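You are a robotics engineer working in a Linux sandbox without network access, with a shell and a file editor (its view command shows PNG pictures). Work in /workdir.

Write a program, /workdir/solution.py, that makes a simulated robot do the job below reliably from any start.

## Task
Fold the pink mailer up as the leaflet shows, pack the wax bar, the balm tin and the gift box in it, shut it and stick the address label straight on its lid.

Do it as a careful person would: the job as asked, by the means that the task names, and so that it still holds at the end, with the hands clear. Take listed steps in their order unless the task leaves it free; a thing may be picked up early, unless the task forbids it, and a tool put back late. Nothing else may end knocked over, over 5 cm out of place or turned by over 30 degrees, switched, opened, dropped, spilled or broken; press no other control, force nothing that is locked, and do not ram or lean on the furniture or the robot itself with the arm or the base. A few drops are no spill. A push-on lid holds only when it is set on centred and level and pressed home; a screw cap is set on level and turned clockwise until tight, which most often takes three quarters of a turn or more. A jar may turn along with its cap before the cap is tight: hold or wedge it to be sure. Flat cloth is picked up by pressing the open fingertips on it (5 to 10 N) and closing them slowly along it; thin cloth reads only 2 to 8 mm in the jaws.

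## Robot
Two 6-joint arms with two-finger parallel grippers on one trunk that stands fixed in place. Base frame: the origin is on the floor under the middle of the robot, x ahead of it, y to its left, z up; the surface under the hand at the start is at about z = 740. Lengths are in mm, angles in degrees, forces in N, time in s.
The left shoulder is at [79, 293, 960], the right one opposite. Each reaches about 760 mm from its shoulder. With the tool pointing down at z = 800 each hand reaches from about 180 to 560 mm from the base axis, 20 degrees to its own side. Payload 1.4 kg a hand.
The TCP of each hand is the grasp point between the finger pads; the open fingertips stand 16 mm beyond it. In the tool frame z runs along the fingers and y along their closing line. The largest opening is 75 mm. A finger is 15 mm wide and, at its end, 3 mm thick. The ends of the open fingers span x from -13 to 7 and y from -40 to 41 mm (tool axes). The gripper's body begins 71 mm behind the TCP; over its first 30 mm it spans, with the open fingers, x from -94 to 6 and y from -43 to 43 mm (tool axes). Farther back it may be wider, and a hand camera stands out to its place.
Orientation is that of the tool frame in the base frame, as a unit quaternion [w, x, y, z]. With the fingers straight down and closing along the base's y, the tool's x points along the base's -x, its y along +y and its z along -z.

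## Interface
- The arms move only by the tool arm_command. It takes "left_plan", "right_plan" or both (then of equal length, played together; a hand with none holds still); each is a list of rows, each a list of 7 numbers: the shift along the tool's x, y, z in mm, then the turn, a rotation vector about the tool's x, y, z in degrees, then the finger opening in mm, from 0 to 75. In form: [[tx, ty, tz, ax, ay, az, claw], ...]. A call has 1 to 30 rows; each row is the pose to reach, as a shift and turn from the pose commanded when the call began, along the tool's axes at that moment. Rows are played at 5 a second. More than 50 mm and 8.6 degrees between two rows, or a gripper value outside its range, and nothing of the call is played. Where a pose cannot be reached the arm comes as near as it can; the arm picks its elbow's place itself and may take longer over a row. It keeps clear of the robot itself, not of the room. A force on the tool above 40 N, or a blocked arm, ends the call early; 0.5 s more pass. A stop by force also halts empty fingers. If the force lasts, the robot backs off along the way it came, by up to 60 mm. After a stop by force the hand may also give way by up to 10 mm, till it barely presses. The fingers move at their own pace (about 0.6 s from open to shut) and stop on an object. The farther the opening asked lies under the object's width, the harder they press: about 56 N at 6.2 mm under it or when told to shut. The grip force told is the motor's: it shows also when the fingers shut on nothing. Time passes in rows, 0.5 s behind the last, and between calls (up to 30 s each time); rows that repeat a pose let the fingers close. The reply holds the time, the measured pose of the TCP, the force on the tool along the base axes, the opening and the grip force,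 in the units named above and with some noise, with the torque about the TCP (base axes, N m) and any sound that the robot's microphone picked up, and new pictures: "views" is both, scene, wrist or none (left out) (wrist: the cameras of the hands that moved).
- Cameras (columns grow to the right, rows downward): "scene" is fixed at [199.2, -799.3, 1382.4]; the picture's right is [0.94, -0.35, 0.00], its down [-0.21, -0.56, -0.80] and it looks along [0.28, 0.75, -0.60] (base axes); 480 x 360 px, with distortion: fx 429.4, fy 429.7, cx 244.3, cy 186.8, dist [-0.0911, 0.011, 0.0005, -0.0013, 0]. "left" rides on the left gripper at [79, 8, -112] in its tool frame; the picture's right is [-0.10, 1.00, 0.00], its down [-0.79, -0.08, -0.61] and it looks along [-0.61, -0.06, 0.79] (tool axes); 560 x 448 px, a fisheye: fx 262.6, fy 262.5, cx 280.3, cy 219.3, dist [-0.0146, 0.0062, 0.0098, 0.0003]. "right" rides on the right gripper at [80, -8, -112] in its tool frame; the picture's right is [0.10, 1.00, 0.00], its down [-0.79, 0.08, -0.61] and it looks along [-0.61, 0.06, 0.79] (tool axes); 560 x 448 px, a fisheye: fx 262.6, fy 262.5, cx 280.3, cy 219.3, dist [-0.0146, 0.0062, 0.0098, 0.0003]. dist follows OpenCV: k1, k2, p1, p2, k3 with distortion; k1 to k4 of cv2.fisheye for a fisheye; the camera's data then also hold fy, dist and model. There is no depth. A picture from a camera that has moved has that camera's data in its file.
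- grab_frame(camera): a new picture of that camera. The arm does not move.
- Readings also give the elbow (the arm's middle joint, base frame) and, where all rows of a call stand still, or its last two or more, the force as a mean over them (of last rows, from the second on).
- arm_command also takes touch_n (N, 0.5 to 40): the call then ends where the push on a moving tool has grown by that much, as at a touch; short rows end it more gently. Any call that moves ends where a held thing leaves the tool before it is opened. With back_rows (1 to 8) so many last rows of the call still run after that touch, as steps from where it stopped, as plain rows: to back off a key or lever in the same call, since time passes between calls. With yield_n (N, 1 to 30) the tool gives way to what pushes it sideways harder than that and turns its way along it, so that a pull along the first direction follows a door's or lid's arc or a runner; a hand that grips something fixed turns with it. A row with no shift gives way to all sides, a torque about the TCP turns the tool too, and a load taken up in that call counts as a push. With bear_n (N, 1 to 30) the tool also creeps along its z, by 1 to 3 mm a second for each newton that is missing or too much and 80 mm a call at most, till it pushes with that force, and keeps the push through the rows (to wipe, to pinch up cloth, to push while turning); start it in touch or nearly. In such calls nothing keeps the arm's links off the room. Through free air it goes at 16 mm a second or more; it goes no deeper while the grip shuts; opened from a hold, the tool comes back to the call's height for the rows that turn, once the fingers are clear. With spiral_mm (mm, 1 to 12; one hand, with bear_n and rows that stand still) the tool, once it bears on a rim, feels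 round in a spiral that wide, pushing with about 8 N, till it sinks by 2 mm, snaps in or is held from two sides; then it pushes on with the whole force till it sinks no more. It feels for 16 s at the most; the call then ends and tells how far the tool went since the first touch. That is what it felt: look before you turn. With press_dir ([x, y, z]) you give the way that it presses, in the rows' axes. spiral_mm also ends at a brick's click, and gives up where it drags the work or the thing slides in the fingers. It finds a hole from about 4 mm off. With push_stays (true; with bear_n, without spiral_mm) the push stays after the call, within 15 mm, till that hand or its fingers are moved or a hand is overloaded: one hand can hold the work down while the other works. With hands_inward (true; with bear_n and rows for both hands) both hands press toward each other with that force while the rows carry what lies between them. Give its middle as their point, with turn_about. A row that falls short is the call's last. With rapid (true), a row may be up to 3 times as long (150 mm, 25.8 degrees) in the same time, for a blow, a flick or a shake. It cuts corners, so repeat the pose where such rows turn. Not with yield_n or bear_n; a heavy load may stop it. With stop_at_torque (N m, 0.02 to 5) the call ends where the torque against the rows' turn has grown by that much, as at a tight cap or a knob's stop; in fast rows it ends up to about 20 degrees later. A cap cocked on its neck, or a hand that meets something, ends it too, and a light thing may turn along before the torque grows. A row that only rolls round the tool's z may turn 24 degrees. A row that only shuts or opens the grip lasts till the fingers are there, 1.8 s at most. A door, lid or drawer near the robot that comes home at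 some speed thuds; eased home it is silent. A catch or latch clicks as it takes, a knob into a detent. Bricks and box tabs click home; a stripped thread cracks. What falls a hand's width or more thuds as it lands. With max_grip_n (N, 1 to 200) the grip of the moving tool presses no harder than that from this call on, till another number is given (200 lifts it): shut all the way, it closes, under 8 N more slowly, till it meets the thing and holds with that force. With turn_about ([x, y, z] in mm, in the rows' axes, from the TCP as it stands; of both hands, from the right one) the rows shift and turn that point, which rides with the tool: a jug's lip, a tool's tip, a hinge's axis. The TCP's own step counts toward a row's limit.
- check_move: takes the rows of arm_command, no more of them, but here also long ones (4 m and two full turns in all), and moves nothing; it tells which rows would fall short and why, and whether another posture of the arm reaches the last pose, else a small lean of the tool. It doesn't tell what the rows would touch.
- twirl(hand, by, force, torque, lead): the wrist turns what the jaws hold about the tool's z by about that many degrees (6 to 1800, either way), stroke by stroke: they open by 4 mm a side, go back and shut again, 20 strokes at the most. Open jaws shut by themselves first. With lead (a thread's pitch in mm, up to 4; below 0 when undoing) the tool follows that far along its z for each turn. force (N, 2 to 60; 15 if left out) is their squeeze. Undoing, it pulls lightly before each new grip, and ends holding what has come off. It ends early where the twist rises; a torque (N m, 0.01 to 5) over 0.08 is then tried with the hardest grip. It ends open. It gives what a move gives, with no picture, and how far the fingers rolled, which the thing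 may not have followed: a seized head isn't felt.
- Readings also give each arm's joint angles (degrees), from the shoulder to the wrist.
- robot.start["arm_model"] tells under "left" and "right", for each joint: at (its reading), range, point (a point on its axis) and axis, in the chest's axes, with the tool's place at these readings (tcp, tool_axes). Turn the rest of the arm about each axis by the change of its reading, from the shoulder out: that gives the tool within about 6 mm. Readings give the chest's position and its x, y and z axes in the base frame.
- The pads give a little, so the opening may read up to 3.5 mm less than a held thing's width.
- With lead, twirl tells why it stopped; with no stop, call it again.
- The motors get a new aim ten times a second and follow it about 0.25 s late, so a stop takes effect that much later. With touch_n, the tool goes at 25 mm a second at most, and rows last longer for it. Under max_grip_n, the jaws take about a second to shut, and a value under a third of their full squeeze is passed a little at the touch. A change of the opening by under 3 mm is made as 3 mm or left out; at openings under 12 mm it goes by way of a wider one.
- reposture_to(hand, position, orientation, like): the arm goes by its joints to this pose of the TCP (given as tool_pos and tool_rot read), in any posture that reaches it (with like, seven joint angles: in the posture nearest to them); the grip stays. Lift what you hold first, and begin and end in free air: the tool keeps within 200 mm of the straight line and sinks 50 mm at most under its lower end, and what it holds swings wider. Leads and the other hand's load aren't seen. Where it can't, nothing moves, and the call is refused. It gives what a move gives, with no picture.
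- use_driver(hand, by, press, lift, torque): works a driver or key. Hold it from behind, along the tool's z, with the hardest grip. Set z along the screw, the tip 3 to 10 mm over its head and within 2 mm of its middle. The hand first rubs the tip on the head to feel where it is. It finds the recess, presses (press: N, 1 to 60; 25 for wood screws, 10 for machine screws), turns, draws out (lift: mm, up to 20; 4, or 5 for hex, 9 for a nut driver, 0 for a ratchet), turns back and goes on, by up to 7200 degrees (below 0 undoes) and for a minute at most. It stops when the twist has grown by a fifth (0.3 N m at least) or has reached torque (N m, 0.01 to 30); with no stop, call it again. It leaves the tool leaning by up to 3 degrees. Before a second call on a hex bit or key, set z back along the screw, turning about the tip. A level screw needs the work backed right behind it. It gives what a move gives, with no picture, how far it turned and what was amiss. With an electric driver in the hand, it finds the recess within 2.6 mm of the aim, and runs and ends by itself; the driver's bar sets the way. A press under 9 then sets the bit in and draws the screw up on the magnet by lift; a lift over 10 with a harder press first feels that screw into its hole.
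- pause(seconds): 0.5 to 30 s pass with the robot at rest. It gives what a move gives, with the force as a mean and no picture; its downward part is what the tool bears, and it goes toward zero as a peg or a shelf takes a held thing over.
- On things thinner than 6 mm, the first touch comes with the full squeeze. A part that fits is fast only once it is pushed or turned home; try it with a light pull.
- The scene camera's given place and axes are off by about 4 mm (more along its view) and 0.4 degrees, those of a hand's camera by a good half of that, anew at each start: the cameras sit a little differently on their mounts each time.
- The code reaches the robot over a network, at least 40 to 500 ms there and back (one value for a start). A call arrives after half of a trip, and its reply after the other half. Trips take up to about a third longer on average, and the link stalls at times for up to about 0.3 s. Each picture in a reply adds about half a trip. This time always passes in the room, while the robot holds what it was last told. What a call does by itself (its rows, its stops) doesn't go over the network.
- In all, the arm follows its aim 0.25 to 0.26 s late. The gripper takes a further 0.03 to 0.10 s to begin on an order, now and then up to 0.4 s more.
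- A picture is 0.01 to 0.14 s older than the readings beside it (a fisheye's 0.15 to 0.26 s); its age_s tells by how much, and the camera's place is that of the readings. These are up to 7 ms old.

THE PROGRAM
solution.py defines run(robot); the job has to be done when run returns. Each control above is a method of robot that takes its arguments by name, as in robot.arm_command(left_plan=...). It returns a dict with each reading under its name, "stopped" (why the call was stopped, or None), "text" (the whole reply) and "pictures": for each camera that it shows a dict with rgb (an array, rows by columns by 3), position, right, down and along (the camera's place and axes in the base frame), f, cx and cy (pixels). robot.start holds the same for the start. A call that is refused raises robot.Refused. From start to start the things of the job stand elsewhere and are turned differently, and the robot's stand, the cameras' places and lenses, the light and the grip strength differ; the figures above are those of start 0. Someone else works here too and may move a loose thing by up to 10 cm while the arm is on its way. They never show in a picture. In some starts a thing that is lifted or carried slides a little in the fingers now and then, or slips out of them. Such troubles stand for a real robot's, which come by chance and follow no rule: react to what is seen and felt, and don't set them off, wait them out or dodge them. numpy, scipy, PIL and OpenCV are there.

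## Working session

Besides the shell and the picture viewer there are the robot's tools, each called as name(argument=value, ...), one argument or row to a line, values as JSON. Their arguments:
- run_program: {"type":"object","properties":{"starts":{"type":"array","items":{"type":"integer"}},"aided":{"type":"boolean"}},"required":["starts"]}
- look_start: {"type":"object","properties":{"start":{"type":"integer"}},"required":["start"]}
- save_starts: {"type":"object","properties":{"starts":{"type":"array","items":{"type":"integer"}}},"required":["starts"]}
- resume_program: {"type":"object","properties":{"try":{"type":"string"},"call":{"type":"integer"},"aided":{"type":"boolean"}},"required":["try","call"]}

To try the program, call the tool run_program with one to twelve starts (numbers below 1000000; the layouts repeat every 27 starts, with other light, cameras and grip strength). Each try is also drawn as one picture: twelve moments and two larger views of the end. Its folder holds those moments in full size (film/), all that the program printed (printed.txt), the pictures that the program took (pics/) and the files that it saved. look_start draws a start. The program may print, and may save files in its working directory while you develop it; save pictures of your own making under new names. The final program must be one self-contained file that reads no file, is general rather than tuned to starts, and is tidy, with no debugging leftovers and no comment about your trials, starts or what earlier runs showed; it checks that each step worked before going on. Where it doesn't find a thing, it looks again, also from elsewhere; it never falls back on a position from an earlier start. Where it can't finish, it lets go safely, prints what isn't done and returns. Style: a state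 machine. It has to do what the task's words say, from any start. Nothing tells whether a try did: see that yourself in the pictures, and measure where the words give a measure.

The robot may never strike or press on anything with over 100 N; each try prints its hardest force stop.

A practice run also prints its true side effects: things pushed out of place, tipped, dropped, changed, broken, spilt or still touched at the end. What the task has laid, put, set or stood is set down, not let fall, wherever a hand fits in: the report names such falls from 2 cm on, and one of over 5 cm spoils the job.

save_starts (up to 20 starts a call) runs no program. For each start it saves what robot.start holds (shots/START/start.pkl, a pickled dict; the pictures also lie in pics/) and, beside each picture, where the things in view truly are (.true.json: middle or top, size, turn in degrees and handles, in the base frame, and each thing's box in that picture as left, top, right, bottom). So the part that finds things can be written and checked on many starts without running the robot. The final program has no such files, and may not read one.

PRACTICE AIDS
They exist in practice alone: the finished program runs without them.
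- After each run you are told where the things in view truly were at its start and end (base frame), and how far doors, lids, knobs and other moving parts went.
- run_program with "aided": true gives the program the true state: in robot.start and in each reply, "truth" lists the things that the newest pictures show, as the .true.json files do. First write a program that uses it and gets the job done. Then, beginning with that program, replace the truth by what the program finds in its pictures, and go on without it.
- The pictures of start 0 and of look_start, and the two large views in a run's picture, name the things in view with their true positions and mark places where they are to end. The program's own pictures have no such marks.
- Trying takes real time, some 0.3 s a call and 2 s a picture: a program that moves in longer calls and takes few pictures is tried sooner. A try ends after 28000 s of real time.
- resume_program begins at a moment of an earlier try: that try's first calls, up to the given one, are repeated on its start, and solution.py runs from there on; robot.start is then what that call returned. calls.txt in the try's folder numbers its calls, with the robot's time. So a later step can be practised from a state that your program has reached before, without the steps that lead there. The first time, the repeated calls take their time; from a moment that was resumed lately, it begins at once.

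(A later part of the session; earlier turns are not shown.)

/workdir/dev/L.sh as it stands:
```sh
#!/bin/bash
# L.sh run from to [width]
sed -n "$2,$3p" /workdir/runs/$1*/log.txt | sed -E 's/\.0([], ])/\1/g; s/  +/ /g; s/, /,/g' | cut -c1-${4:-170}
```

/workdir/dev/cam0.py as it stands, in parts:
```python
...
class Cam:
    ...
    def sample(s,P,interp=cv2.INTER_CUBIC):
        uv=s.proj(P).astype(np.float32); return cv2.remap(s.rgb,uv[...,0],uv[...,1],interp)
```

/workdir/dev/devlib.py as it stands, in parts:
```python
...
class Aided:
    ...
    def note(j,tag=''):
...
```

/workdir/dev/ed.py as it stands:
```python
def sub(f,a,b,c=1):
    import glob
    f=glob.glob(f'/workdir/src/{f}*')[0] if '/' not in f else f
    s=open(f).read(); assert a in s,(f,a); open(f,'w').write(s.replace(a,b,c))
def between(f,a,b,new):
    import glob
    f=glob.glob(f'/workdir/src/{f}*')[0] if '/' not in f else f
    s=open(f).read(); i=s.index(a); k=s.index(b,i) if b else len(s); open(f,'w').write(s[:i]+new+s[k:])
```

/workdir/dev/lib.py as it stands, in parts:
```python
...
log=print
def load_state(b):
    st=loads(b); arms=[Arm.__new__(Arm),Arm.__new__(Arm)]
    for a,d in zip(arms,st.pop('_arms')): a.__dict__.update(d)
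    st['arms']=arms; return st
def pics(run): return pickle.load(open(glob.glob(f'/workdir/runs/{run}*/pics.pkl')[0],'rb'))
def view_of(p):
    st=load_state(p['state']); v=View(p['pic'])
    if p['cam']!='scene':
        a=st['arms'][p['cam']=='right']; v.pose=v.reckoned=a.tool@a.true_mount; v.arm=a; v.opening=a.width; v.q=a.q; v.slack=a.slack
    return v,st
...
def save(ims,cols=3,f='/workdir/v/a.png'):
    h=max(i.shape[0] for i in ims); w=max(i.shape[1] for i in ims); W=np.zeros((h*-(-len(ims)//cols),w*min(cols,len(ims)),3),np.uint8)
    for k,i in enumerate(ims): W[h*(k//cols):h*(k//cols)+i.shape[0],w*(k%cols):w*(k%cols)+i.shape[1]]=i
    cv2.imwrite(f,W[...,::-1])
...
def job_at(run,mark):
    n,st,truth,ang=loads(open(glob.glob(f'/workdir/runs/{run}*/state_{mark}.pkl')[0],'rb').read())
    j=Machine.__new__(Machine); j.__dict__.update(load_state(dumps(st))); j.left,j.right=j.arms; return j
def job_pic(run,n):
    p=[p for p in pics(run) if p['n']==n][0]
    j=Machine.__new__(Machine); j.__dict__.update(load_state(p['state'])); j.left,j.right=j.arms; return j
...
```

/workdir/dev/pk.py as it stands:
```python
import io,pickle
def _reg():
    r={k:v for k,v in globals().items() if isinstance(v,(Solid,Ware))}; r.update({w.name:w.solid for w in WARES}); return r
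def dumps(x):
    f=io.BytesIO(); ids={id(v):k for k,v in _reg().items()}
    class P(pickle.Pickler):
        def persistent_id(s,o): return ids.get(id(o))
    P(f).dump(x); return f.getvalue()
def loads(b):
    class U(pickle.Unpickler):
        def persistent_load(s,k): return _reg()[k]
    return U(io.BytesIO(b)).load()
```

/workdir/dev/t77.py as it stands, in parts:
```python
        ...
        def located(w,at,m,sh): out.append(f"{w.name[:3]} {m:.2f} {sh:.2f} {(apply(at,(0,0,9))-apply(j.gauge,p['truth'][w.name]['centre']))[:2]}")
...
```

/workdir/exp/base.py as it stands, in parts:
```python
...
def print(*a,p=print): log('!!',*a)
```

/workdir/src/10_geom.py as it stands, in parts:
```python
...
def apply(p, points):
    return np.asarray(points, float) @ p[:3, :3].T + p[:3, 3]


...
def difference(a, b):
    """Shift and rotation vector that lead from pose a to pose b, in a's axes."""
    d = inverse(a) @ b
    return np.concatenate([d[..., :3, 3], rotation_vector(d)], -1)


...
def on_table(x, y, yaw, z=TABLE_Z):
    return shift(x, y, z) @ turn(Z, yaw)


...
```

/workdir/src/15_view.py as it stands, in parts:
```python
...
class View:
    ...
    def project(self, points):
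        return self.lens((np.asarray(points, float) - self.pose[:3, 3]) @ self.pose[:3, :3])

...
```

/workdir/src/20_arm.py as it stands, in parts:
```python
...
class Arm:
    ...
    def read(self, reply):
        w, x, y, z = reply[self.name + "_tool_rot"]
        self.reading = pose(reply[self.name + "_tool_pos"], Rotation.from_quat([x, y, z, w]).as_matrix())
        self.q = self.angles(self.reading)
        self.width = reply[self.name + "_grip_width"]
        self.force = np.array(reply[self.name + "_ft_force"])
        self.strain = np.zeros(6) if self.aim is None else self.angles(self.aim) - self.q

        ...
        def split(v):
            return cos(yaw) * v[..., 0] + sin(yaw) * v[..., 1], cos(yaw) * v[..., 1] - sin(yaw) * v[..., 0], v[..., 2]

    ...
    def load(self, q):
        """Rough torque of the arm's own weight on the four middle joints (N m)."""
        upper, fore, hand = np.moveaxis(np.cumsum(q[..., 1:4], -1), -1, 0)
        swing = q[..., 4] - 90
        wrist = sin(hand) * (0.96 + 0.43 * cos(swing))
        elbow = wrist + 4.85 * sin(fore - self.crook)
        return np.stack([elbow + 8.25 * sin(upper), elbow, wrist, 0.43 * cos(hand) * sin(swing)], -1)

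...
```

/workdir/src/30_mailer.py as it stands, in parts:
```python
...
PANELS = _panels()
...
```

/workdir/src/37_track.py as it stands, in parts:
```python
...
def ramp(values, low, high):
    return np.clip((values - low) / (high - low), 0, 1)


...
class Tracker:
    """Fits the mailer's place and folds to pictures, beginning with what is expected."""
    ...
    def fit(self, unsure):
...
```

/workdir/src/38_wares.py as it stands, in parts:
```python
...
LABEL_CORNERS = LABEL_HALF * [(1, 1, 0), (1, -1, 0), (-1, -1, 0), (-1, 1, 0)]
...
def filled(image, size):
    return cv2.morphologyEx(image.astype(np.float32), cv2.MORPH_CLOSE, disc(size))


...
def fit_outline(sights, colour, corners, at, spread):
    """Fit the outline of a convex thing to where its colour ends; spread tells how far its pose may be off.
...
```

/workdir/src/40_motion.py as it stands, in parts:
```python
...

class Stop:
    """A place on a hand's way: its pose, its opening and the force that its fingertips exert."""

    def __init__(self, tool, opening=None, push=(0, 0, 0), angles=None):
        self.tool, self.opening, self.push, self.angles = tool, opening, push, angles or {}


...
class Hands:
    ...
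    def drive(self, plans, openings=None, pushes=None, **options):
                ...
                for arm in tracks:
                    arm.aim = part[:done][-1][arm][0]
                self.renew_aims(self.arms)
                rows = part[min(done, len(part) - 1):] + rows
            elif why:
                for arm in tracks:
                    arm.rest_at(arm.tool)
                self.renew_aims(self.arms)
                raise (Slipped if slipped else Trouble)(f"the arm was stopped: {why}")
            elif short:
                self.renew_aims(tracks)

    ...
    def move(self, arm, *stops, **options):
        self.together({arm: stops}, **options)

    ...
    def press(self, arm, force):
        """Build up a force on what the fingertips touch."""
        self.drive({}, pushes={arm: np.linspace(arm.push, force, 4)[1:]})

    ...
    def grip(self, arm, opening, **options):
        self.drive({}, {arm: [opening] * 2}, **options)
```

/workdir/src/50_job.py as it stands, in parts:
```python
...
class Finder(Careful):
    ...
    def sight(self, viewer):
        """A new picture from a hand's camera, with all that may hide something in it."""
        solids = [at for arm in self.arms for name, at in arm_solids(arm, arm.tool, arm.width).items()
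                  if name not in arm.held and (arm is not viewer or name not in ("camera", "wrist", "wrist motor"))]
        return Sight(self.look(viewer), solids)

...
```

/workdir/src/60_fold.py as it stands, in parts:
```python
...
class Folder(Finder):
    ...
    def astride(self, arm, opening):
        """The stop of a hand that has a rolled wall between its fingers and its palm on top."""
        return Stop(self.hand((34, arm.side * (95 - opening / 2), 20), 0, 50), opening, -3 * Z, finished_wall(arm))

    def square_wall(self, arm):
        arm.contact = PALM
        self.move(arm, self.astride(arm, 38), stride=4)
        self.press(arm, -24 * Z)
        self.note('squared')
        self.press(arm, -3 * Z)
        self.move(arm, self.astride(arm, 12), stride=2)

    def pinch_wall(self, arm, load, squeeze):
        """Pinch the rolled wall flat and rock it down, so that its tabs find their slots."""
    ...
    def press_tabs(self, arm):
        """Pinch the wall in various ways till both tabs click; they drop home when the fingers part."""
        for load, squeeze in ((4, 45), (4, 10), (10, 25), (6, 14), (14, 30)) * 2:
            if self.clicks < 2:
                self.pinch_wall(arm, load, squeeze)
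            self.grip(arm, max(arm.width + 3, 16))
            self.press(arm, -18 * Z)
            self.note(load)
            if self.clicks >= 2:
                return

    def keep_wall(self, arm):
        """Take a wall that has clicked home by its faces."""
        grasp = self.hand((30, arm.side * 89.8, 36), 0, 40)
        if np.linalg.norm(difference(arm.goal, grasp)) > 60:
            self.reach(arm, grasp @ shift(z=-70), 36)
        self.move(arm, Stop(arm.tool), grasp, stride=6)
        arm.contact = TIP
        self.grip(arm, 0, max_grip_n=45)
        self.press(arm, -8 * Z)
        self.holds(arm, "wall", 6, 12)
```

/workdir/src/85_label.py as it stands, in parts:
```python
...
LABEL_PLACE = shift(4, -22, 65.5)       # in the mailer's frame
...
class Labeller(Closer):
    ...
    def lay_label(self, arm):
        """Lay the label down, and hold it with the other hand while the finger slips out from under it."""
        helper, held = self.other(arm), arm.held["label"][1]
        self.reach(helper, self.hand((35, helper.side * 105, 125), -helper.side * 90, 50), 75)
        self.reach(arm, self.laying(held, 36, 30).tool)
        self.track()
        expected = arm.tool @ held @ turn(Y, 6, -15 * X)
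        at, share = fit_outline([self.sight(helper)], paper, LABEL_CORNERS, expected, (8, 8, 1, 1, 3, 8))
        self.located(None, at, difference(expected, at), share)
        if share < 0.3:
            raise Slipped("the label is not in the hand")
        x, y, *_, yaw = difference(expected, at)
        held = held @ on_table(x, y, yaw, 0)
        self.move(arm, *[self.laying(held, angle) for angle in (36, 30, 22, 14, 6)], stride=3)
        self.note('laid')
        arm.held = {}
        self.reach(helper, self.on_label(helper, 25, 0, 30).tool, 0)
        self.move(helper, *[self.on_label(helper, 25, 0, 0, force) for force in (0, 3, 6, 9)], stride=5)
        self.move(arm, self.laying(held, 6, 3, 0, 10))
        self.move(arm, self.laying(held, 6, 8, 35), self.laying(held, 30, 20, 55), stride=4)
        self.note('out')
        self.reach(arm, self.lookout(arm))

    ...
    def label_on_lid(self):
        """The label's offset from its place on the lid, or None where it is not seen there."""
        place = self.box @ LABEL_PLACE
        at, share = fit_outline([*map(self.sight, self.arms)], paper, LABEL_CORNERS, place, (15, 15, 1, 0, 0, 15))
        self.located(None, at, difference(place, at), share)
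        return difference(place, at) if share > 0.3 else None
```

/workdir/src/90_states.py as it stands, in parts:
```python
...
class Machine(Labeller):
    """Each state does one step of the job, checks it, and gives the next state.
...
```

```bash
cd /workdir && cat dev/lib.py | head -40; cat src/38_wares.py
```

```text
import glob,pickle,sys,os
os.environ.update(OMP_NUM_THREADS='1',OPENBLAS_NUM_THREADS='1')
exec(''.join(open(f).read() for f in sorted(glob.glob('/workdir/src/*.py'))))
exec(open('/workdir/dev/pk.py').read())
np.set_printoptions(precision=1,suppress=True,linewidth=200)
log=print
def load_state(b):
    st=loads(b); arms=[Arm.__new__(Arm),Arm.__new__(Arm)]
    for a,d in zip(arms,st.pop('_arms')): a.__dict__.update(d)
    st['arms']=arms; return st
def pics(run): return pickle.load(open(glob.glob(f'/workdir/runs/{run}*/pics.pkl')[0],'rb'))
def view_of(p):
    st=load_state(p['state']); v=View(p['pic'])
    if p['cam']!='scene':
        a=st['arms'][p['cam']=='right']; v.pose=v.reckoned=a.tool@a.true_mount; v.arm=a; v.opening=a.width; v.q=a.q; v.slack=a.slack
    return v,st
def draw_solids(im,v,solids,col,s=1):
    for n,(so,at) in solids.items():
        p=apply(at,so.points); k=apply(inverse(v.pose),p)[:,2]>5
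        if k.sum()<3: continue
        h=cv2.convexHull(((v.project(p[k])+.5)*s-.5).astype(np.float32)); cv2.polylines(im,[np.round(h).astype(np.int32)],True,col,1,cv2.LINE_AA)
def bright(v,s=1,g=.6): return cv2.resize((255*(v.rgb/255)**g).astype(np.uint8),None,fx=s,fy=s,interpolation=cv2.INTER_CUBIC)
def save(ims,cols=3,f='/workdir/v/a.png'):
    h=max(i.shape[0] for i in ims); w=max(i.shape[1] for i in ims); W=np.zeros((h*-(-len(ims)//cols),w*min(cols,len(ims)),3),np.uint8)
    for k,i in enumerate(ims): W[h*(k//cols):h*(k//cols)+i.shape[0],w*(k%cols):w*(k%cols)+i.shape[1]]=i
    cv2.imwrite(f,W[...,::-1])
def why(j,arm,stops):
    an=dict(j.angles); op=arm.opening; o=j.other(arm); out=[]
    for i,s in enumerate(stops):
        an.update(s.angles); op=op if s.opening is None else s.opening; S=arm_solids(arm,s.tool,op); M=mailer_solids(j.box,an); F={k:S.pop(k) for k in list(S) if k[:3] in('tip','fin')}
        q=arm.motor_angles(s.tool); e=np.r_[np.minimum(q-arm.limits[:,0],arm.limits[:,1]-q),q[2]-arm.crook-14]
        g1=gap({**S,**F},{**{'o '+k:v for k,v in arm_solids(o,o.goal,o.opening).items()},**PLATFORM}); g2=gap(S,{**M,**TABLE,**j.things}); g3=gap(F,{**{k:v for k,v in M.items() if k not in s.angles and apply(v[1],v[0].middle)[2]>745},**j.things})
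        out+=[(round(3*(e.min()-3)),'joint',int(e.argmin()),i),(round(g1[0]-8),*g1[1:],i),(round(g2[0]),*g2[1:],i),(round(g3[0]+6),*g3[1:],i)]
    seen={}
    for x in sorted(out,key=lambda x:x[0]): seen.setdefault(x[1:3],x)
    return [x for x in seen.values() if x[0]<12][:3]
Arm.held={}
Arm.holding=False
def job_at(run,mark):
    n,st,truth,ang=loads(open(glob.glob(f'/workdir/runs/{run}*/state_{mark}.pkl')[0],'rb').read())


# ---------------------------------------------------------------- the wares and the label
# A ware's frame lies under its middle. That of the label lies at its middle,
# with x running from its free end into the feeder.

TRAY_Z, FEEDER_Z = TABLE_Z + 4, TABLE_Z + 75
LABEL_HALF = np.array([45.0, 30.0, 0.0])
LABEL_CORNERS = LABEL_HALF * [(1, 1, 0), (1, -1, 0), (-1, -1, 0), (-1, 1, 0)]
LABEL = block((-45, 45), (-30, 30), (-4, 1))
FEEDER = block((-21, 97), (-60, 60), (-75, -1))
STAND = Solid([(x, y, z) for x, z in ((0, 0), (110, 260), (180, 0)) for y in (-300, 300)], 100.0)
TRAY = block((-140, 140), (-65, 65), (0, 9))
CONTENTS = block((-40, 44), (-80, 80), (CARD, 22))


class Ware:
    """A thing to pack. The fingers close along its y; place and yaw are given in the mailer's frame."""

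    def __init__(self, name, hues, size, symmetry, pitch, short, place, yaw):
        self.name, self.hues, self.size, self.symmetry = name, hues, np.array(size, float), symmetry
        self.hold, self.place, self.yaw = hand_pose((-short, 0, 4 + 7 * sin(pitch)), 0, pitch), place, yaw
        self.solid = block(*np.outer(size[:2], (-0.5, 0.5)), (0, size[2]))
        self.round = symmetry < 90
        face = np.array([(22.5 * cos(a), 22.5 * sin(a), size[2]) for a in range(0, 360, 15)])
        rounding = np.sign(self.solid.corners - self.solid.middle) * (1.5, 1.5, 1)
        self.coloured = face if self.round else self.solid.corners - rounding

    def colour(self, view):
        """How much each pixel looks like this ware, with its lettering and the glare on it filled in."""
        hue, saturation, value = np.moveaxis(cv2.cvtColor(cv2.GaussianBlur(view.rgb, (0, 0), 0.7), cv2.COLOR_RGB2HSV), -1, 0)
        low, high = self.hues
        like = ramp(np.minimum(hue - low, high - hue), -4, 4) * ramp(saturation * value / (value + 20), 0.1, 0.23)
        glare = ramp(value, 185, 215) * ramp(-saturation, -0.23, -0.13)
        count, spots = cv2.connectedComponents(cv2.morphologyEx(np.uint8(glare > 0.5), cv2.MORPH_OPEN, disc(9)))
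        for spot in (np.uint8(spots == i) for i in range(1, count)):
            inner, outer = cv2.dilate(spot, disc(5)), cv2.dilate(spot, disc(11))
            if like[outer > inner].mean() > 0.2:
                like = np.minimum(like + glare * outer, 1)
        return filled(like, 19)


WAX = Ware("wax bar", (245, 310), (75, 45, 18), 180, 25, 2, (12, -3.5), 0)
TIN = Ware("balm tin", (100, 160), (52, 52, 19), 10, 10, 2, (3, 45.5), -90)
GIFT = Ware("gift box", (156, 210), (52, 52, 18), 90, 23, 9, (3, -54), -90)
WARES = [WAX, TIN, GIFT]


def disc(size):
    return cv2.getStructuringElement(cv2.MORPH_ELLIPSE, (size, size))


def filled(image, size):
    return cv2.morphologyEx(image.astype(np.float32), cv2.MORPH_CLOSE, disc(size))


def paper(view):
    """How much each pixel looks like white paper, with the print filled in."""
    low, high = view.rgb.min(-1), view.rgb.max(-1)
    return filled(ramp(low, 90, 170) * ramp(low / (high + 1), 0.66, 0.86), 7)


def find_ware(sights, ware):
    """Rough pose of a ware, and how well it matches."""
    def top(size):
        return [ware.coloured * size]

    return find_flat([(sight.view, ware.colour(sight.view) * (sight.free > 1e3)) for sight in sights],
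                     [(top(1.6), -0.3), (top(1.25), 0), (top(1), 1)], TRAY_Z + ware.size[2], range(0, ware.symmetry, 10))


def find_feeder(sights):
    """Rough pose of the white label on the dark feeder, and how well it matches."""
    def votes(view):
        dark = (view.light < 125) & (view.rgb[..., 2] > 0.85 * view.rgb[..., 0])
        return np.where(paper(view) > 0.5, 1, -1.0 * dark)

    top = FEEDER.corners[ConvexHull(FEEDER.corners[:, :2]).vertices]
    return find_flat([(sight.view, votes(sight.view) * (sight.free > 1e3)) for sight in sights],
                     [([top], -0.5), ([LABEL_CORNERS], 1)], FEEDER_Z, range(-90, 91, 5))


def find_stand(sights, box):
    """The foot of the leaflet's stand, where the tan table behind the blank gives way to paper, and how clear it is."""
    xs, ys = np.arange(220, 480, 2.0), np.arange(-220, 221, 8.0)
    frames = [on_table(*box[:2, 3], yaw) for yaw in range(-30, 31, 2)]
    points = np.vstack([apply(frame, np.array([(x, y, 0) for y in ys for x in xs])) for frame in frames])
    rises = []
    for sight in sights:
        view, pixels = sight.view, sight.view.project(points)
        red, _, blue = np.moveaxis(np.log(view.rgb + 10), -1, 0)
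        hidden = ((sight.depths(stacked(box, {}), unit(apply(inverse(view.pose), points))).min(0) < 1e4)
                  | (sample(sight.free, pixels, 0) < 1e3) | (sample(view.light, pixels, 0) < 50))
        white = cv2.blur(np.where(hidden, -1e3, sample(2 * blue - red, pixels, 0)).reshape(-1, len(xs)), (5, 1))
        white[white < 0] = np.nan
        rises.append(np.tanh(np.maximum(white[:, 7:] - white[:, :-7], -0.1) / 0.6).reshape(len(frames), len(ys), -1))
    scores = np.nansum(rises, (0, 2)) / (np.isfinite(rises).sum((0, 2)) + 10)
    i, j = np.unravel_index(scores.argmax(), scores.shape)
    return frames[i] @ shift(xs[j + 3]), scores[i, j]


def fit_outline(sights, colour, corners, at, spread):
    """Fit the outline of a convex thing to where its colour ends; spread tells how far its pose may be off.

    Gives the pose, and the share of the outline that was found.
    """
    fields, six = [colour(sight.view) for sight in sights], np.zeros(6)

    def outline(sight, field, reach):
        view, now = sight.view, at @ nudge(six)
        ahead = apply(inverse(pointing(view.pose[:3, 3], now[:3, 3] - view.pose[:3, 3])) @ now, corners)
        hull = corners[ConvexHull(ahead[:, :2] / ahead[:, 2:], qhull_options="QJ").vertices]
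        rows = [(a + (b - a) * part, unit(b - a)) for a, b in zip(hull, np.roll(hull, 1, 0))
                for part in np.linspace(0, 1, 3 + int(np.linalg.norm(b - a) / 4))[1:-1]]
        local, along = np.moveaxis(rows, 1, 0)
        points = apply(now, local)
        pixels, normals = edge_normals(view, points, along @ now[:3, :3].T, unit(points - apply(now, corners.mean(0))))
        offset, clarity = strongest(fall(sample(field, across(pixels, normals, reach))))
        free = np.linalg.norm(points - view.pose[:3, 3], axis=1) < sample(sight.free, pixels, 0)
        return view, local, pixels + normals * offset[:, None], normals * (free & (clarity > 0.35))[:, None]

    def misses(six):
        return np.hstack([((view.project(apply(at @ nudge(six), local)) - pixels) * normals).sum(1)
                          for view, local, pixels, normals in found])

    for reach in (24, 12, 6, 3):
        found = [outline(sight, field, reach) for sight, field in zip(sights, fields)]
        six = settle(lambda six: misses(six) / 2, six, 0, np.add(spread, 0.01), 0.4 + reach / 8)[0]
    seen = np.hstack([normals.any(1) for *_, normals in found])
    return at @ nudge(six), np.mean(seen & (np.abs(misses(six)) < 2.5))
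```

```bash
cd /workdir && python3 - <<'E'
import pickle,numpy as np
from PIL import Image
P=pickle.load(open('runs/121_start32/pics.pkl','rb'))
Image.fromarray(np.hstack([p['pic']['rgb'] for p in P[-2:]]).astype('uint8')).save('v/a.png')
E
```

```text
(no output)
```

View /workdir/v/a.png

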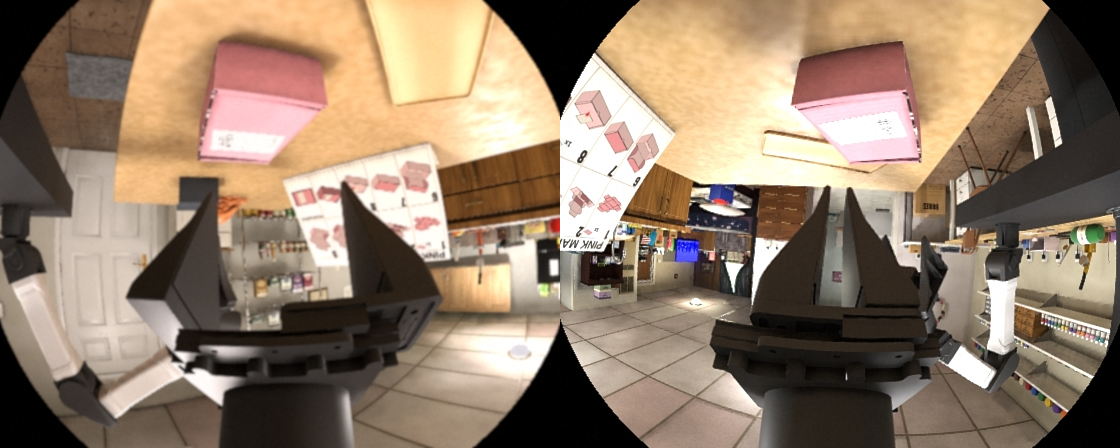

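```bash
cd /workdir && sed -n 40,60p dev/lib.py; python3 - <<'E'
exec(open('dev/ed.py').read())
sub('40_motion','''class Stop:
''','''class Stopped(Trouble):
    """The robot has ended a move early."""


class Stop:
''')
sub('40_motion','(Slipped if slipped else Trouble)','(Slipped if slipped else Stopped)')
sub('60_fold','''        self.press(arm, -24 * Z)
        self.note('squared')
        self.press(arm, -3 * Z)
''','''        with suppress(Stopped):
            self.press(arm, -24 * Z)
            self.note('squared')
            self.press(arm, -3 * Z)
''')
between('60_fold','''            if self.clicks < 2:
                self.pinch_wall''','''    def keep_wall''','''            try:
                if self.clicks < 2:
                    self.pinch_wall(arm, load, squeeze)
                self.grip(arm, max(arm.width + 3, 16))
                self.press(arm, -18 * Z)
            except Stopped:         # a jolt; the wall would unroll if it were let go now
                self.move(arm, self.astride(arm, 16), stride=3)
                continue
            self.note(load)
            if self.clicks >= 2:
                return

''')
sub('85_label','''        x, y, *_, yaw = difference(expected, at)
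        held = held @ on_table(x, y, yaw, 0)
''','''        slid = difference(expected, at)[[0, 1, 5]]
        held = held @ on_table(*slid * (0.2 + 0.8 * ramp(np.abs(slid), 6, 12)), 0)      # less may be the camera's error
''')
between('85_label','''        place = self.box @ LABEL_PLACE
''','''        self.located(None, at, difference(place''','''        def paler(view):
            white = view.rgb[..., 1] / (view.rgb[..., 0] + 10)
            card = np.median(sample(white, view.project(bare)))
            return filled(ramp(white, card + 0.04, card + 0.14), 7)

        place = self.box @ LABEL_PLACE
        bare = apply(place, np.array([(x, y, 0) for x in range(-36, 37, 12) for y in (50, 60, 70)]))
        at, share = fit_outline([*map(self.sight, self.arms)], paler, LABEL_CORNERS, place, (15, 15, 1, 0, 0, 15))
''')
E
cat src/50_job.py
```

```text
    n,st,truth,ang=loads(open(glob.glob(f'/workdir/runs/{run}*/state_{mark}.pkl')[0],'rb').read())
    j=Machine.__new__(Machine); j.__dict__.update(load_state(dumps(st))); j.left,j.right=j.arms; return j
def job_pic(run,n):
    p=[p for p in pics(run) if p['n']==n][0]
    j=Machine.__new__(Machine); j.__dict__.update(load_state(p['state'])); j.left,j.right=j.arms; return j
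def show_moves(j):
    def together(ways,**k):
        for arm,stops in ways.items():
            stops=[s if isinstance(s,Stop) else Stop(s) for s in stops]
            print('   room',why(j,arm,stops))
            for s in stops:
                w=arm.opening if s.opening is None else s.opening
                print(arm.name[0],*apply(inverse(j.box)@s.tool,np.array([HEEL+w/2*Y,HEEL-w/2*Y])).round(),round(w),np.round(s.push,1),round(arm.margin(s.tool)))
            arm.wanted,arm.opening=arm.motor_angles(s.tool),w
    j.together=j.steer=together; j.note=j.call=j.press=j.unpin=j.grip=lambda *a,**k:None
    j.reach=lambda arm,t,w=None: together({arm:[Stop(t,w)]})


# ---------------------------------------------------------------- finding things

CALIBRATION_POSES = [       # place over the blank, yaw, pitch and lean, for the left hand
    (-40, 130, 130, -30, 0, 0), (-80, 20, 110, 15, 20, -20), (-30, -20, 70, -45, 5, 10),
    (60, 30, 120, -110, 25, 20), (130, 90, 80, -130, 0, 25), (40, 60, 60, -60, 35, -5),
    (-100, 60, 70, -20, -10, -10), (10, 150, 70, -85, 15, 0)]


class Finder(Careful):

    def __init__(self, robot):
        super().__init__(robot)
        self.locked = set()     # the folds that can no longer move
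        self.wares = {}         # the wares' poses
        self.packed = set()
        self.label = None       # the label's pose on the feeder
        self.table_edge = None  # the table reaches at least this near
        self.attempt = 0        # how often the present step has failed

    def hand(self, *where, **how):
        """A hand's pose, given in the mailer's frame."""
        return self.box @ hand_pose(*where, **how)

    def lookout(self, arm):
        """A hand's pose for overlooking the mailer; it is higher while the tuck flap stands out at the top."""
        high = self.angles.get("tuck", 0) > 30 and self.angles["lid"] < 60
        return self.reachable(arm, self.hand((-25, arm.side * 150, 175 + 50 * high), -arm.side * 65, 45))

    def find_mailer(self):
        for x, y, yaw in ((310, 170, -35), (420, 260, -10), (330, 300, 25)):
            for arm in sorted(self.arms, key=lambda arm: arm.side * arm.reading[1, 3]):
                self.reposture(arm, self.reachable(arm, hand_pose((x, arm.side * y, 950), arm.side * yaw, 5)))
            scene = View(self.robot.grab_frame(camera="scene")["pictures"]["scene"])
            self.box, share = find_blank([scene, *map(self.look, self.arms)])
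            log('blank', self.box[:3, 3], heading(self.box), share)
            if share > 0.5:
                return
        raise Trouble("the flat mailer is not to be seen")

    def calibrate(self):
        """Learn where the hands truly are, from how their cameras see the blank."""
        views = {arm: [] for arm in self.arms}
        for arm, other in (self.arms, self.arms[::-1]):
            inward = max(arm.side * self.box[1, 3] - 50, 0)
            for i, (x, y, z, yaw, pitch, lean) in enumerate(CALIBRATION_POSES):
                tool = hand_pose(self.box[:3, 3] + (x, arm.side * (y - inward), z), arm.side * yaw, pitch, arm.side * lean)
                aside = hand_pose((330, other.side * 400, 930), other.side * 10, 10)
                self.swing({arm: self.reachable(arm, tool), other: aside}, {arm: 0 if i % 3 == 2 else 75})
                views[arm].append(self.look(arm))
            self.move(arm, shift(z=70) @ arm.goal)
        self.swing({arm: self.lookout(arm) for arm in self.arms})
        mounts, fits = {}, []
        for arm, seen in views.items():
            seen.append(self.look(arm))
            fits += [(view, *fit) for view in seen if (fit := camera_over_blank(view, self.box))]
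            arm.mount = arm.mount @ nudge(np.mean([difference(arm.mount, view.told_mount) for view in seen], 0))
            mounts[arm] = mount_from_fingers(arm, seen)
        self.box, misfit = calibrate_arms(self.arms, fits, mounts, self.box)
        places = [Tracker([self.sight(arm)], self.box, {}, PANELS).fit(()).box for arm in self.arms]
        log('calibrated', len(fits), misfit, self.box[:3, 3], heading(self.box), difference(*places))
        if len(fits) < 14 or misfit > 1.8 + 0.4 * self.attempt or np.abs(difference(*places)).max() > 8:
            for arm in self.arms:
                arm.errors = Arm.ERROR_MEAN
            raise Trouble("the pictures of the blank do not agree")

    def sight(self, viewer):
        """A new picture from a hand's camera, with all that may hide something in it."""
        solids = [at for arm in self.arms for name, at in arm_solids(arm, arm.tool, arm.width).items()
                  if name not in arm.held and (arm is not viewer or name not in ("camera", "wrist", "wrist motor"))]
        return Sight(self.look(viewer), solids)

    def track(self, unsure=()):
        """See where the mailer stands and how it is folded; the unsure folds may be at any angle."""
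        sights = [self.sight(arm) for arm in self.arms if np.linalg.norm((arm.tool - self.box)[:2, 3]) < 260]
        if not sights:
            raise Trouble("the mailer is out of sight")
        for sight in sights:
            sight.disregard([(CONTENTS, self.box)] * bool(self.packed)
                            + [(solid, arm.tool @ at) for arm in self.arms for solid, at in arm.held.values()])
        fit = Tracker(sights, self.box, self.angles, self.locked).fit(unsure)
        self.tracked(fit)
        if fit.share() < 0.75 - 0.08 * self.attempt:
            raise Trouble("the mailer does not look as it should")
        self.box, self.angles, self.touched = fit.box, fit.angles, set()

    def inspect(self, *arms, unsure=()):
        """Take free hands to where they overlook the mailer, and see how it stands."""
        for _ in range(2):
            before = self.box
            for arm in arms:
                if np.abs(difference(arm.goal, self.lookout(arm))).max() > 15:
                    self.reach(arm, self.lookout(arm), 75)
            self.track(unsure)
            if np.abs(difference(before, self.box)).max() < 25:
                return

    def survey(self, arm, *places):
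        """Sights of the table round the places, one after the other."""
        for x, y in places:
            tool = hand_pose((np.clip(x - 40, 280, 480), np.clip(y, -480, 480), TABLE_Z + 190), 0, 10)
            with suppress(NoRoom):
                self.reach(arm, self.reachable(arm, tool), 75)
                yield self.sight(arm)

    def beside_mailer(self, side):
        return [self.box[:2, 3] + (x, side * y) for x, y in ((70, 340), (-50, 300), (160, 380), (40, 470), (-60, 170), (120, 190))]

    def locate(self, sights, ware):
        """Note where a ware lies, if the sights show it."""
        at, match = find_ware(sights, ware)
        if match < 0.56:
            return False
        at, share = fit_outline(sights, ware.colour, ware.coloured, at @ shift(z=-ware.size[2]),
                                (20, 20, 0.5, 0, 0, 0 if ware.round else 15))
        self.located(ware, at, match, share)
        if share < 0.55:
            return False
        self.wares[ware], self.things[ware.name] = at, (ware.solid, at)
        return True

    def find_wares(self, wares, *likely):
        for sight in self.survey(self.left, *likely, *self.beside_mailer(1)):
            wares = [ware for ware in wares if not self.locate([sight], ware)]
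            if not wares:
                return
        raise Trouble(f"the {wares[0].name} is not to be seen")

    def locate_label(self, sight, near):
        """Note where the label lies on the feeder, if the sight shows it near a pose."""
        at, share = fit_outline([sight], paper, LABEL_CORNERS, near, (20, 20, 0.5, 0, 0, 15))
        self.located(None, at, 0, share)
        if share > 0.4:
            self.label = on_table(*at[:2, 3], heading(at), FEEDER_Z)
            self.things.update(feeder=(FEEDER, self.label), label=(LABEL, self.label))
        return share > 0.4

    def find_label(self):
        likely = [] if self.label is None else [self.label[:2, 3] + (40, 0)]
        for sight in self.survey(self.right, *likely, *self.beside_mailer(-1)):
            near, match = find_feeder([sight])
            if match > 1.15 and self.locate_label(sight, near):
                return
        raise Trouble("the label is not to be seen on its feeder")
```

```bash
cd /workdir && cat > dev/t82.py <<'E'
exec(open('dev/lib.py').read())
for r in sys.argv[1:]:
  for d in sorted(glob.glob(f'runs/{r}_*')):
    L=open(d+'/log.txt').read()
    if 'mark smoothing' not in L: continue
    P=pickle.load(open(d+'/pics.pkl','rb')); n0=[int(l.split()[3]) for l in L.split('\n') if 'mark taking_the_label' in l][-1]
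    out=[]
    for PP in (P[-2:],[p for p in P if p['n']<=n0][-2:]):
        j=Machine.__new__(Machine); j.__dict__.update(load_state(PP[-1]['state'])); j.left,j.right=j.arms
        if PP[0] is P[-2]: j.box=job_at(d[5:],'end').box
        V={p['cam']:view_of(p)[0] for p in PP}
        def look(arm): v=V[arm.name]; v.arm=arm; return v
        j.look=look; j.located=lambda w,at,df,sh: out.append((df[[0,1,5]],round(sh,2)))
        j.label_on_lid()
    print(d[5:],*[x for o in out for x in o])
E
python3 dev/t82.py 117 120 121
```

```text
117_start14 [-0.5  5.3  1.1] 0.89 [-12.2  14.1 -13. ] 0.01
117_start15 [-0.4 -1.5  0.8] 0.88 [-19.9  17.8  -9.4] 0.03
120_start10 [-2.1  3.9  2. ] 0.9 [-16.6  14.8 -15.1] 0.01
120_start12 [-4.4  7.4  3.5] 1.0 [-14.9  -0.   -4.3] 0.1
120_start13 [ 2. -6.  1.] 0.88 [-22.6  12.4 -13.8] 0.02
120_start16 [-1.7  7.4  0.5] 0.9 [-16.2   3.1  -2.5] 0.06
120_start18 [0.5 0.9 0.5] 0.87 [-13.5  15.1 -15.1] 0.03
121_start17 [2.  2.  2.4] 0.89 [-15.5  14.6 -14.5] 0.02
121_start19 [2.8 2.  2.1] 0.88 [-22.3 -12.4  -2.1] 0.03
121_start27 [-2.8  4.8  2.2] 0.92 [-14.7  30.8  -5. ] 0.06
121_start28 [-1.1  1.2  2.1] 0.84 [0. 0. 0.] 0.0
121_start29 [-4.8  7.4  4.2] 0.94 [-13.9   0.9  -4. ] 0.04
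121_start31 [1.5 2.1 1.7] 0.88 [-19.2  18.6  -2.1] 0.02
121_start32 [-1.6  2.3  4.7] 0.91 [ 0.  0. -0.] 0.0
121_start34 [-3.9  6.   3.1] 0.9 [-16.   17.1 -16.8] 0.03
121_start36 [-1.4  0.5  5.4] 0.88 [-14.4  34.6  -2.9] 0.04
```

```bash
cd /workdir && cat > dev/t83.py <<'E'
import pickle,glob,sys,numpy as np
for r in sys.argv[1:]:
  for d in sorted(glob.glob(f'runs/{r}_*')):
    try: P=pickle.load(open(d+'/pics.pkl','rb'))
    except Exception as e: continue
    last=None;out=[]
    marks=[(int(l.split()[3]),l.split()[2]) for l in open(d+'/log.txt') if l.startswith('== mark')]
    n1=[n for n,m in marks if m=='placing_the_blank']
    if not n1 or P[0]['n']>10: continue
    for p in P:
        t=p['truth'].get('pink mailer')
        if not t or p['n']>n1[0]+4: continue
        c=np.array(t['centre']+[t['yaw']],float)
        if last is not None and np.linalg.norm(c-last)>3: out.append(f"@{p['n']}{(c-last).round().tolist()}")
        last=c
    if out: print(d[5:],*out)
E
python3 dev/t83.py '1[012][0-9]'; grep -n -B6 -A3 "left the tool" runs/121_start32/log.txt | sed -E 's/\.0([], ])/\1/g; s/  +/ /g; s/, /,/g' | cut -c1-170 | tail -12; dev/L.sh 121_start32 1 8
```

```text
138-[409] seen (420,-8,0) [-0.8 -1.2 0.2] sh0.98 
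--
176- at balm (2,49,4) 0.74 1 [-0.2 -3.1 1.2 0. ] 0
177- at gift (0,-51,4) 0.95 0.87 [-0.2 -6.8 1. -0.3] 0
178-== mark folding_the_wings 468 t 1122.9
179-[471] seen (420,-8,0) [-1.3 -0.9 -0. ] sh0.98 
180- place [420. -10. 0. 18. 18.]
181-[474] astride | l (99,120,123) (-1,-2,-2) F(0,0,1) w20 r (99,-121,121) (-1,1,-3) F(0,1,1) w20
182: ! 475 stopped in row 8 (left hand): the held thing left the tool; the commanded pose is now the measured one
183-[480] turned [422,-6,742] -2 0 back=90.6 LW=59 RW=43 | l (14,104,131) (1,2,-1) F(2,-2,1) w2 r (12,-111,127) (-5,-2,-5) F(0,0,0) w2
184- ware wax (9,3,12) 0
185- ware balm (-4,52,13) 0
blank [ 426. -124. 740.] -21 0.54
calibrated 17 1.09 [ 425.5 -119.8 740. ] -18.54 [35.9 2.3 0. 0. 0. 0. ]
!! Trouble while finding the mailer: the pictures of the blank do not agree.
== mark finding_the_mailer 44 t 82.5
blank [ 430. -116. 740.] -21 0.6
calibrated 17 1.18 [ 426.1 -119.4 740. ] -18.6 [-1.1 2.8 0. 0. 0. 0.3]
stand [ 762.6 -190.9] -12 0.59
== mark finding_the_other_things 90 t 167.9
```

```bash
cd /workdir && cat src/37_track.py; cat dev/t64.py
```

```text
# ---------------------------------------------------------------- seeing how the mailer stands

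def _panel_map():
    """The number of the panel at each half millimetre of the blank."""
    grid = np.stack(np.meshgrid(*[np.arange(-300, 300, 0.5) + 0.25] * 2, indexing="ij"), -1)
    return sum(inside(panel[3], grid) * (i + 1) for i, panel in enumerate(PANELS.values())).astype(np.int8) - 1


PANEL_MAP = _panel_map()
RIM = np.vstack([edge_samples(panel[3]) for panel in PANELS.values()])
RIM_PANEL = np.hstack([[i] * len(edge_samples(panel[3])) for i, panel in enumerate(PANELS.values())])


def stacked(frame, angles):
    return np.array(list(panel_poses(frame, angles).values()))


def resting_angles(name):
    """The angles at which a fold may be found."""
    most = {"front": 89, "back": 89, "outer": 77, "tuck": 141}.get(name.split()[-1], 109)
    return np.arange(-48 if name == "lid" else 0, most, 4)


def ramp(values, low, high):
    return np.clip((values - low) / (high - low), 0, 1)


def nearness(view, solids):
    """For each pixel, how far off the nearest of the solids is."""
    result = np.full(view.light.shape, 1e4, np.float32)
    clouds = [apply(inverse(view.pose) @ at, solid.points) for solid, at in solids]
    for cloud in sorted(clouds, key=lambda cloud: -np.linalg.norm(cloud, axis=1).min()):
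        ahead = cloud[cloud[:, 2] > 0]
        if len(ahead) > 2:
            cv2.fillConvexPoly(result, cv2.convexHull(view.lens(ahead).astype(np.int32)), np.linalg.norm(cloud, axis=1).min())
    return cv2.erode(result, np.ones((7, 7)))


class Sight:
    """A view, made ready to be compared with the mailer's panels."""

    STRIDE = 3

    def __init__(self, view, obstacles):
        self.view, self.free = view, nearness(view, obstacles)
        red, green, blue = np.moveaxis(cv2.GaussianBlur(view.rgb, (0, 0), 0.7), -1, 0)
        rosy = (red + blue - 2 * green) / (red + green + blue + 30)
        self.card = (ramp(rosy, 0.03, 0.08) * ramp((blue - green) / (red + 10), -0.14, -0.08)
                     * ramp(red - blue, 0, 10) * ramp(red, 40, 60))
        browned = ramp(rosy, 0.08, 0.13) * (red > blue)     # card that is lit by the table, or something else
        self.other = (1 - np.maximum(self.card, browned)) * ramp(view.light, 45, 65)
        self.shade = np.log(view.light + 15)
        pixels = np.argwhere((self.free > 120)[::self.STRIDE, ::self.STRIDE])[:, ::-1] * self.STRIDE
        votes = sample(self.card - self.other, pixels, 0)
        self.pixels, self.votes = pixels[votes != 0], votes[votes != 0] * self.STRIDE**2
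        self.rays = view.rays(self.pixels) @ view.pose[:3, :3]
        self.reach = sample(self.free, self.pixels, 0)

    def disregard(self, solids):
        self.free = np.minimum(self.free, nearness(self.view, solids))
        self.reach = sample(self.free, self.pixels, 0)

    def depths(self, poses, rays):
        """How far off the rays (in the camera's frame) meet each panel."""
        cameras = (inverse(poses) @ self.view.pose).astype(np.float32)
        origin, way = cameras[:, :3, 3:], cameras[:, :3, :3] @ rays.T.astype(np.float32)
        depth = (CARD * (origin[:, 2] > CARD / 2) - origin[:, 2]) / (way[:, 2] + 1e-9)
        i, j = np.clip(2 * (origin[:, :2] + depth[:, None] * way[:, :2]) + 600, 0, 1199).astype(int).transpose(1, 0, 2)
        return np.where((depth > 0) & (PANEL_MAP[i, j] == np.arange(len(poses))[:, None]), depth, 1e5)

    def covered(self, poses):
        return self.votes[self.depths(poses, self.rays).min(0) < self.reach]

    def rim(self, poses):
        """Points, tangents and outward directions of the rims of the faces that are turned to the camera."""
        rim = RIM.copy()
        rim[:, 0, 2] = CARD * ((inverse(poses) @ self.view.pose)[RIM_PANEL, 2, 3] > CARD / 2)
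        points, along, outward = np.moveaxis(rim @ poses[RIM_PANEL, :3, :3].transpose(0, 2, 1), 1, 0)
        return points + poses[RIM_PANEL, :3, 3], along, outward

    def edges(self, poses, reach):
        """The rim points that should show: their numbers, where an edge was found, its normal and clarity, their length."""
        view, (points, along, outward) = self.view, self.rim(poses)
        local = apply(inverse(view.pose), points)
        distance, ray = np.linalg.norm(local, axis=1), unit(local)
        aside = unit(np.cross(ray, along @ view.pose[:3, :3]))
        slant = (aside * (outward @ view.pose[:3, :3])).sum(1)
        within, beyond = [self.depths(poses, unit(ray + k * aside * np.sign(slant)[:, None])) for k in (-0.012, 0.012)]
        pixels, normals = edge_normals(view, points, along, outward)
        neighbours = np.r_[distance, np.inf][cKDTree(pixels).query(pixels, 12, distance_upper_bound=5)[1]]
        which = np.flatnonzero((within.argmin(0) == RIM_PANEL) & (within.min(0) < 1e4) & (distance > 70)
                               & (neighbours.min(1) > distance - 25)
                               & (beyond.min(0) > distance + 6 + 0.02 * distance / (np.abs(slant) + 0.01))
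                               & (distance < sample(self.free, pixels, 0)) & (ray[:, 2] > 0.55))
        pixels, normals = pixels[which], normals[which]
        line = across(pixels, normals, reach)
        card = sample(self.card, line, 0)
        ending = np.maximum(fall(sample(view.pink, line)), 0) / 0.07
        shading = np.abs(fall(sample(self.shade, line))) / 0.22
        shading *= np.where(beyond.min(0)[which, None] < 1e4, reach < 7, 1 - card[:, 10:])
        offset, clarity = strongest(np.hypot(ending, shading) * card[:, :-10])
        length = np.linalg.norm(view.project((points + 4 * along)[which]) - pixels, axis=1)
        return which, pixels + normals * offset[:, None], normals, clarity, np.minimum(length, 6)

    def score(self, poses):
        """How well the picture bears the panels out, as an area in pixels."""
        *_, clarity, length = self.edges(poses, 2.5)
        return self.covered(poses).sum() + 5 * length @ (ramp(clarity, 0.25, 0.75) - 0.55)


class Tracker:
    """Fits the mailer's place and folds to pictures, beginning with what is expected."""

    def __init__(self, sights, box, angles, locked):
        self.sights, self.box, self.angles = sights, box, dict(angles)
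        self.expected = {name: angles.get(name, 0.0) for name in PANELS if name not in ("floor", *locked)}

    def overlap(self, box):
        return sum(sight.covered(stacked(box, self.angles)).sum() for sight in self.sights)

    def share(self):
        """The share of card in what should show card."""
        votes = np.hstack([sight.covered(stacked(self.box, self.angles)) for sight in self.sights])
        return votes[votes > 0].sum() / (np.abs(votes).sum() + 100)

    def slide(self, *sizes):
        moves = [shift(x) for x in (-1, 1)] + [shift(y=y) for y in (-1, 1)] + [turn(Z, a) for a in (-0.5, 0.5)]
        best = self.overlap(self.box)
        for size in sizes:
            for _ in range(8):
                options = [self.box @ np.linalg.matrix_power(move, size) for move in moves]
                scores = [self.overlap(box) for box in options]
                if max(scores) <= best:
                    break
                best, self.box = max(scores), options[np.argmax(scores)]

    def swing(self, name, options):
        def merit(angle):
            poses = stacked(self.box, {**self.angles, name: angle})
            sunk = TABLE_Z - self.sights[0].rim(poses)[0][:, 2].min()
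            return (sum(sight.score(poses) for sight in self.sights) - 100 * max(sunk - 4, 0)
                    - min(5 * abs(angle - self.expected[name]), 250))

        if name.endswith("outer") and self.angles.get(name.replace("outer", "inner"), 0) < 15:
            options = np.minimum(options, 50)       # unless it is rolled, a side wall springs back that far
        self.angles[name] = max(options, key=merit)

    def refine(self, reach):
        """Least squares on the edges; each camera may be a little off, too."""
        names, found = list(self.expected), []
        for sight in self.sights:
            which, pixels, normals, clarity, length = sight.edges(stacked(self.box, self.angles), reach)
            found.append((which, pixels, normals * (np.sqrt(length / 4) * ramp(clarity, 0.35, 0.8))[:, None]))

        def misses(x):
            self.box = on_table(*x[:3])
            self.angles.update(zip(names, x[3:]))
            poses, parts = stacked(self.box, self.angles), []
            for sight, six, (which, pixels, normals) in zip(self.sights, x[3 + len(names):].reshape(-1, 6), found):
                sight.view.pose = sight.view.reckoned @ nudge(six)
                parts.append(((sight.view.project(sight.rim(poses)[0][which]) - pixels) * normals).sum(1))
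            return np.hstack(parts) / (0.6 + 0.25 * reach)

        start = np.r_[self.box[:2, 3], heading(self.box), [self.angles.get(name, 0.0) for name in names],
                      np.ravel([difference(sight.view.reckoned, sight.view.pose) for sight in self.sights])]
        folds = [self.expected[name] if abs(angle - self.expected[name]) < 6 else angle for name, angle in zip(names, start[3:])]
        mean = np.r_[start[:3], folds, np.zeros(6 * len(self.sights))]
        spread = np.r_[10, 10, 4, [4 if abs(angle) > 3 else 0.5 for angle in folds],
                       np.ravel([np.repeat((1.0, 0.25), 3) * (3 if sight.view.arm.holding else 1) for sight in self.sights])]
        misses(settle(misses, start, mean, spread, 0.7, 2)[0])

    def fit(self, unsure):
        self.slide(*((24, 12, 6, 3) if self.share() < 0.85 else (6, 3)))
        for name in self.expected:
            if name in unsure:
                self.swing(name, resting_angles(name))
        self.slide(3)
        for reach in (8, 5):
            self.refine(reach)
        for name in self.expected:
            angle = self.angles[name]
            if name in unsure:
                self.swing(name, np.r_[angle, resting_angles(name)])
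            elif abs(angle) > 3:
                self.swing(name, angle + np.r_[0, -12:13:6])
        for reach in (5, 3, 2.5):
            self.refine(reach)
        return self
exec(open('/workdir/dev/lib.py').read())
ims=[]
for run,n in zip(sys.argv[1::2],sys.argv[2::2]):
    p=[p for p in pics(run) if p['n']==int(n)][0]; v,st=view_of(p); im=bright(v)
    for name,at in panel_poses(st['box'],st['angles']).items():
        o=PANELS[name][3]; pts=apply(at,np.vstack([np.linspace(a,b,6) for a,b in zip(o,np.roll(o,-1,0))]))
        cv2.polylines(im,[np.round(v.project(pts)).astype(np.int32)],True,(0,255,0),1,cv2.LINE_AA)
    ims.append(im)
save(ims,3)
```

```bash
cd /workdir && python3 - <<'E'
exec(open('dev/lib.py').read())
P=[p for p in pics('121_start32') if 41<=p['n']<=44]
ims=[]
for p in P[-2:]:
    j=job_pic('121_start32',p['n']); v,st=view_of(p); arm=j.arms[p['cam']=='right']; v.arm=arm; j.look=lambda a:v
    s=j.sight(arm); t=Tracker([s],j.box,{},PANELS); sh=t.share(); t.fit(())
    print(p['n'],p['cam'],sh,t.share(),difference(j.box,t.box))
    ims+=[v.rgb.astype(np.uint8),(np.dstack([s.card,s.other,0*s.card])*255).astype(np.uint8)]
save(ims[:2] if 0 else ims,2)
im=cv2.imread('v/a.png'); cv2.imwrite('v/a.png',cv2.resize(im,None,fx=.75,fy=.75,interpolation=cv2.INTER_AREA))
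E
```

```text
43 left 0.9889565 0.99274987 [ 0.1 -2.3  0.   0.   0.  -0. ]
44 right 0.26838154 0.27824458 [36. -0.  0.  0.  0. -0.]
```

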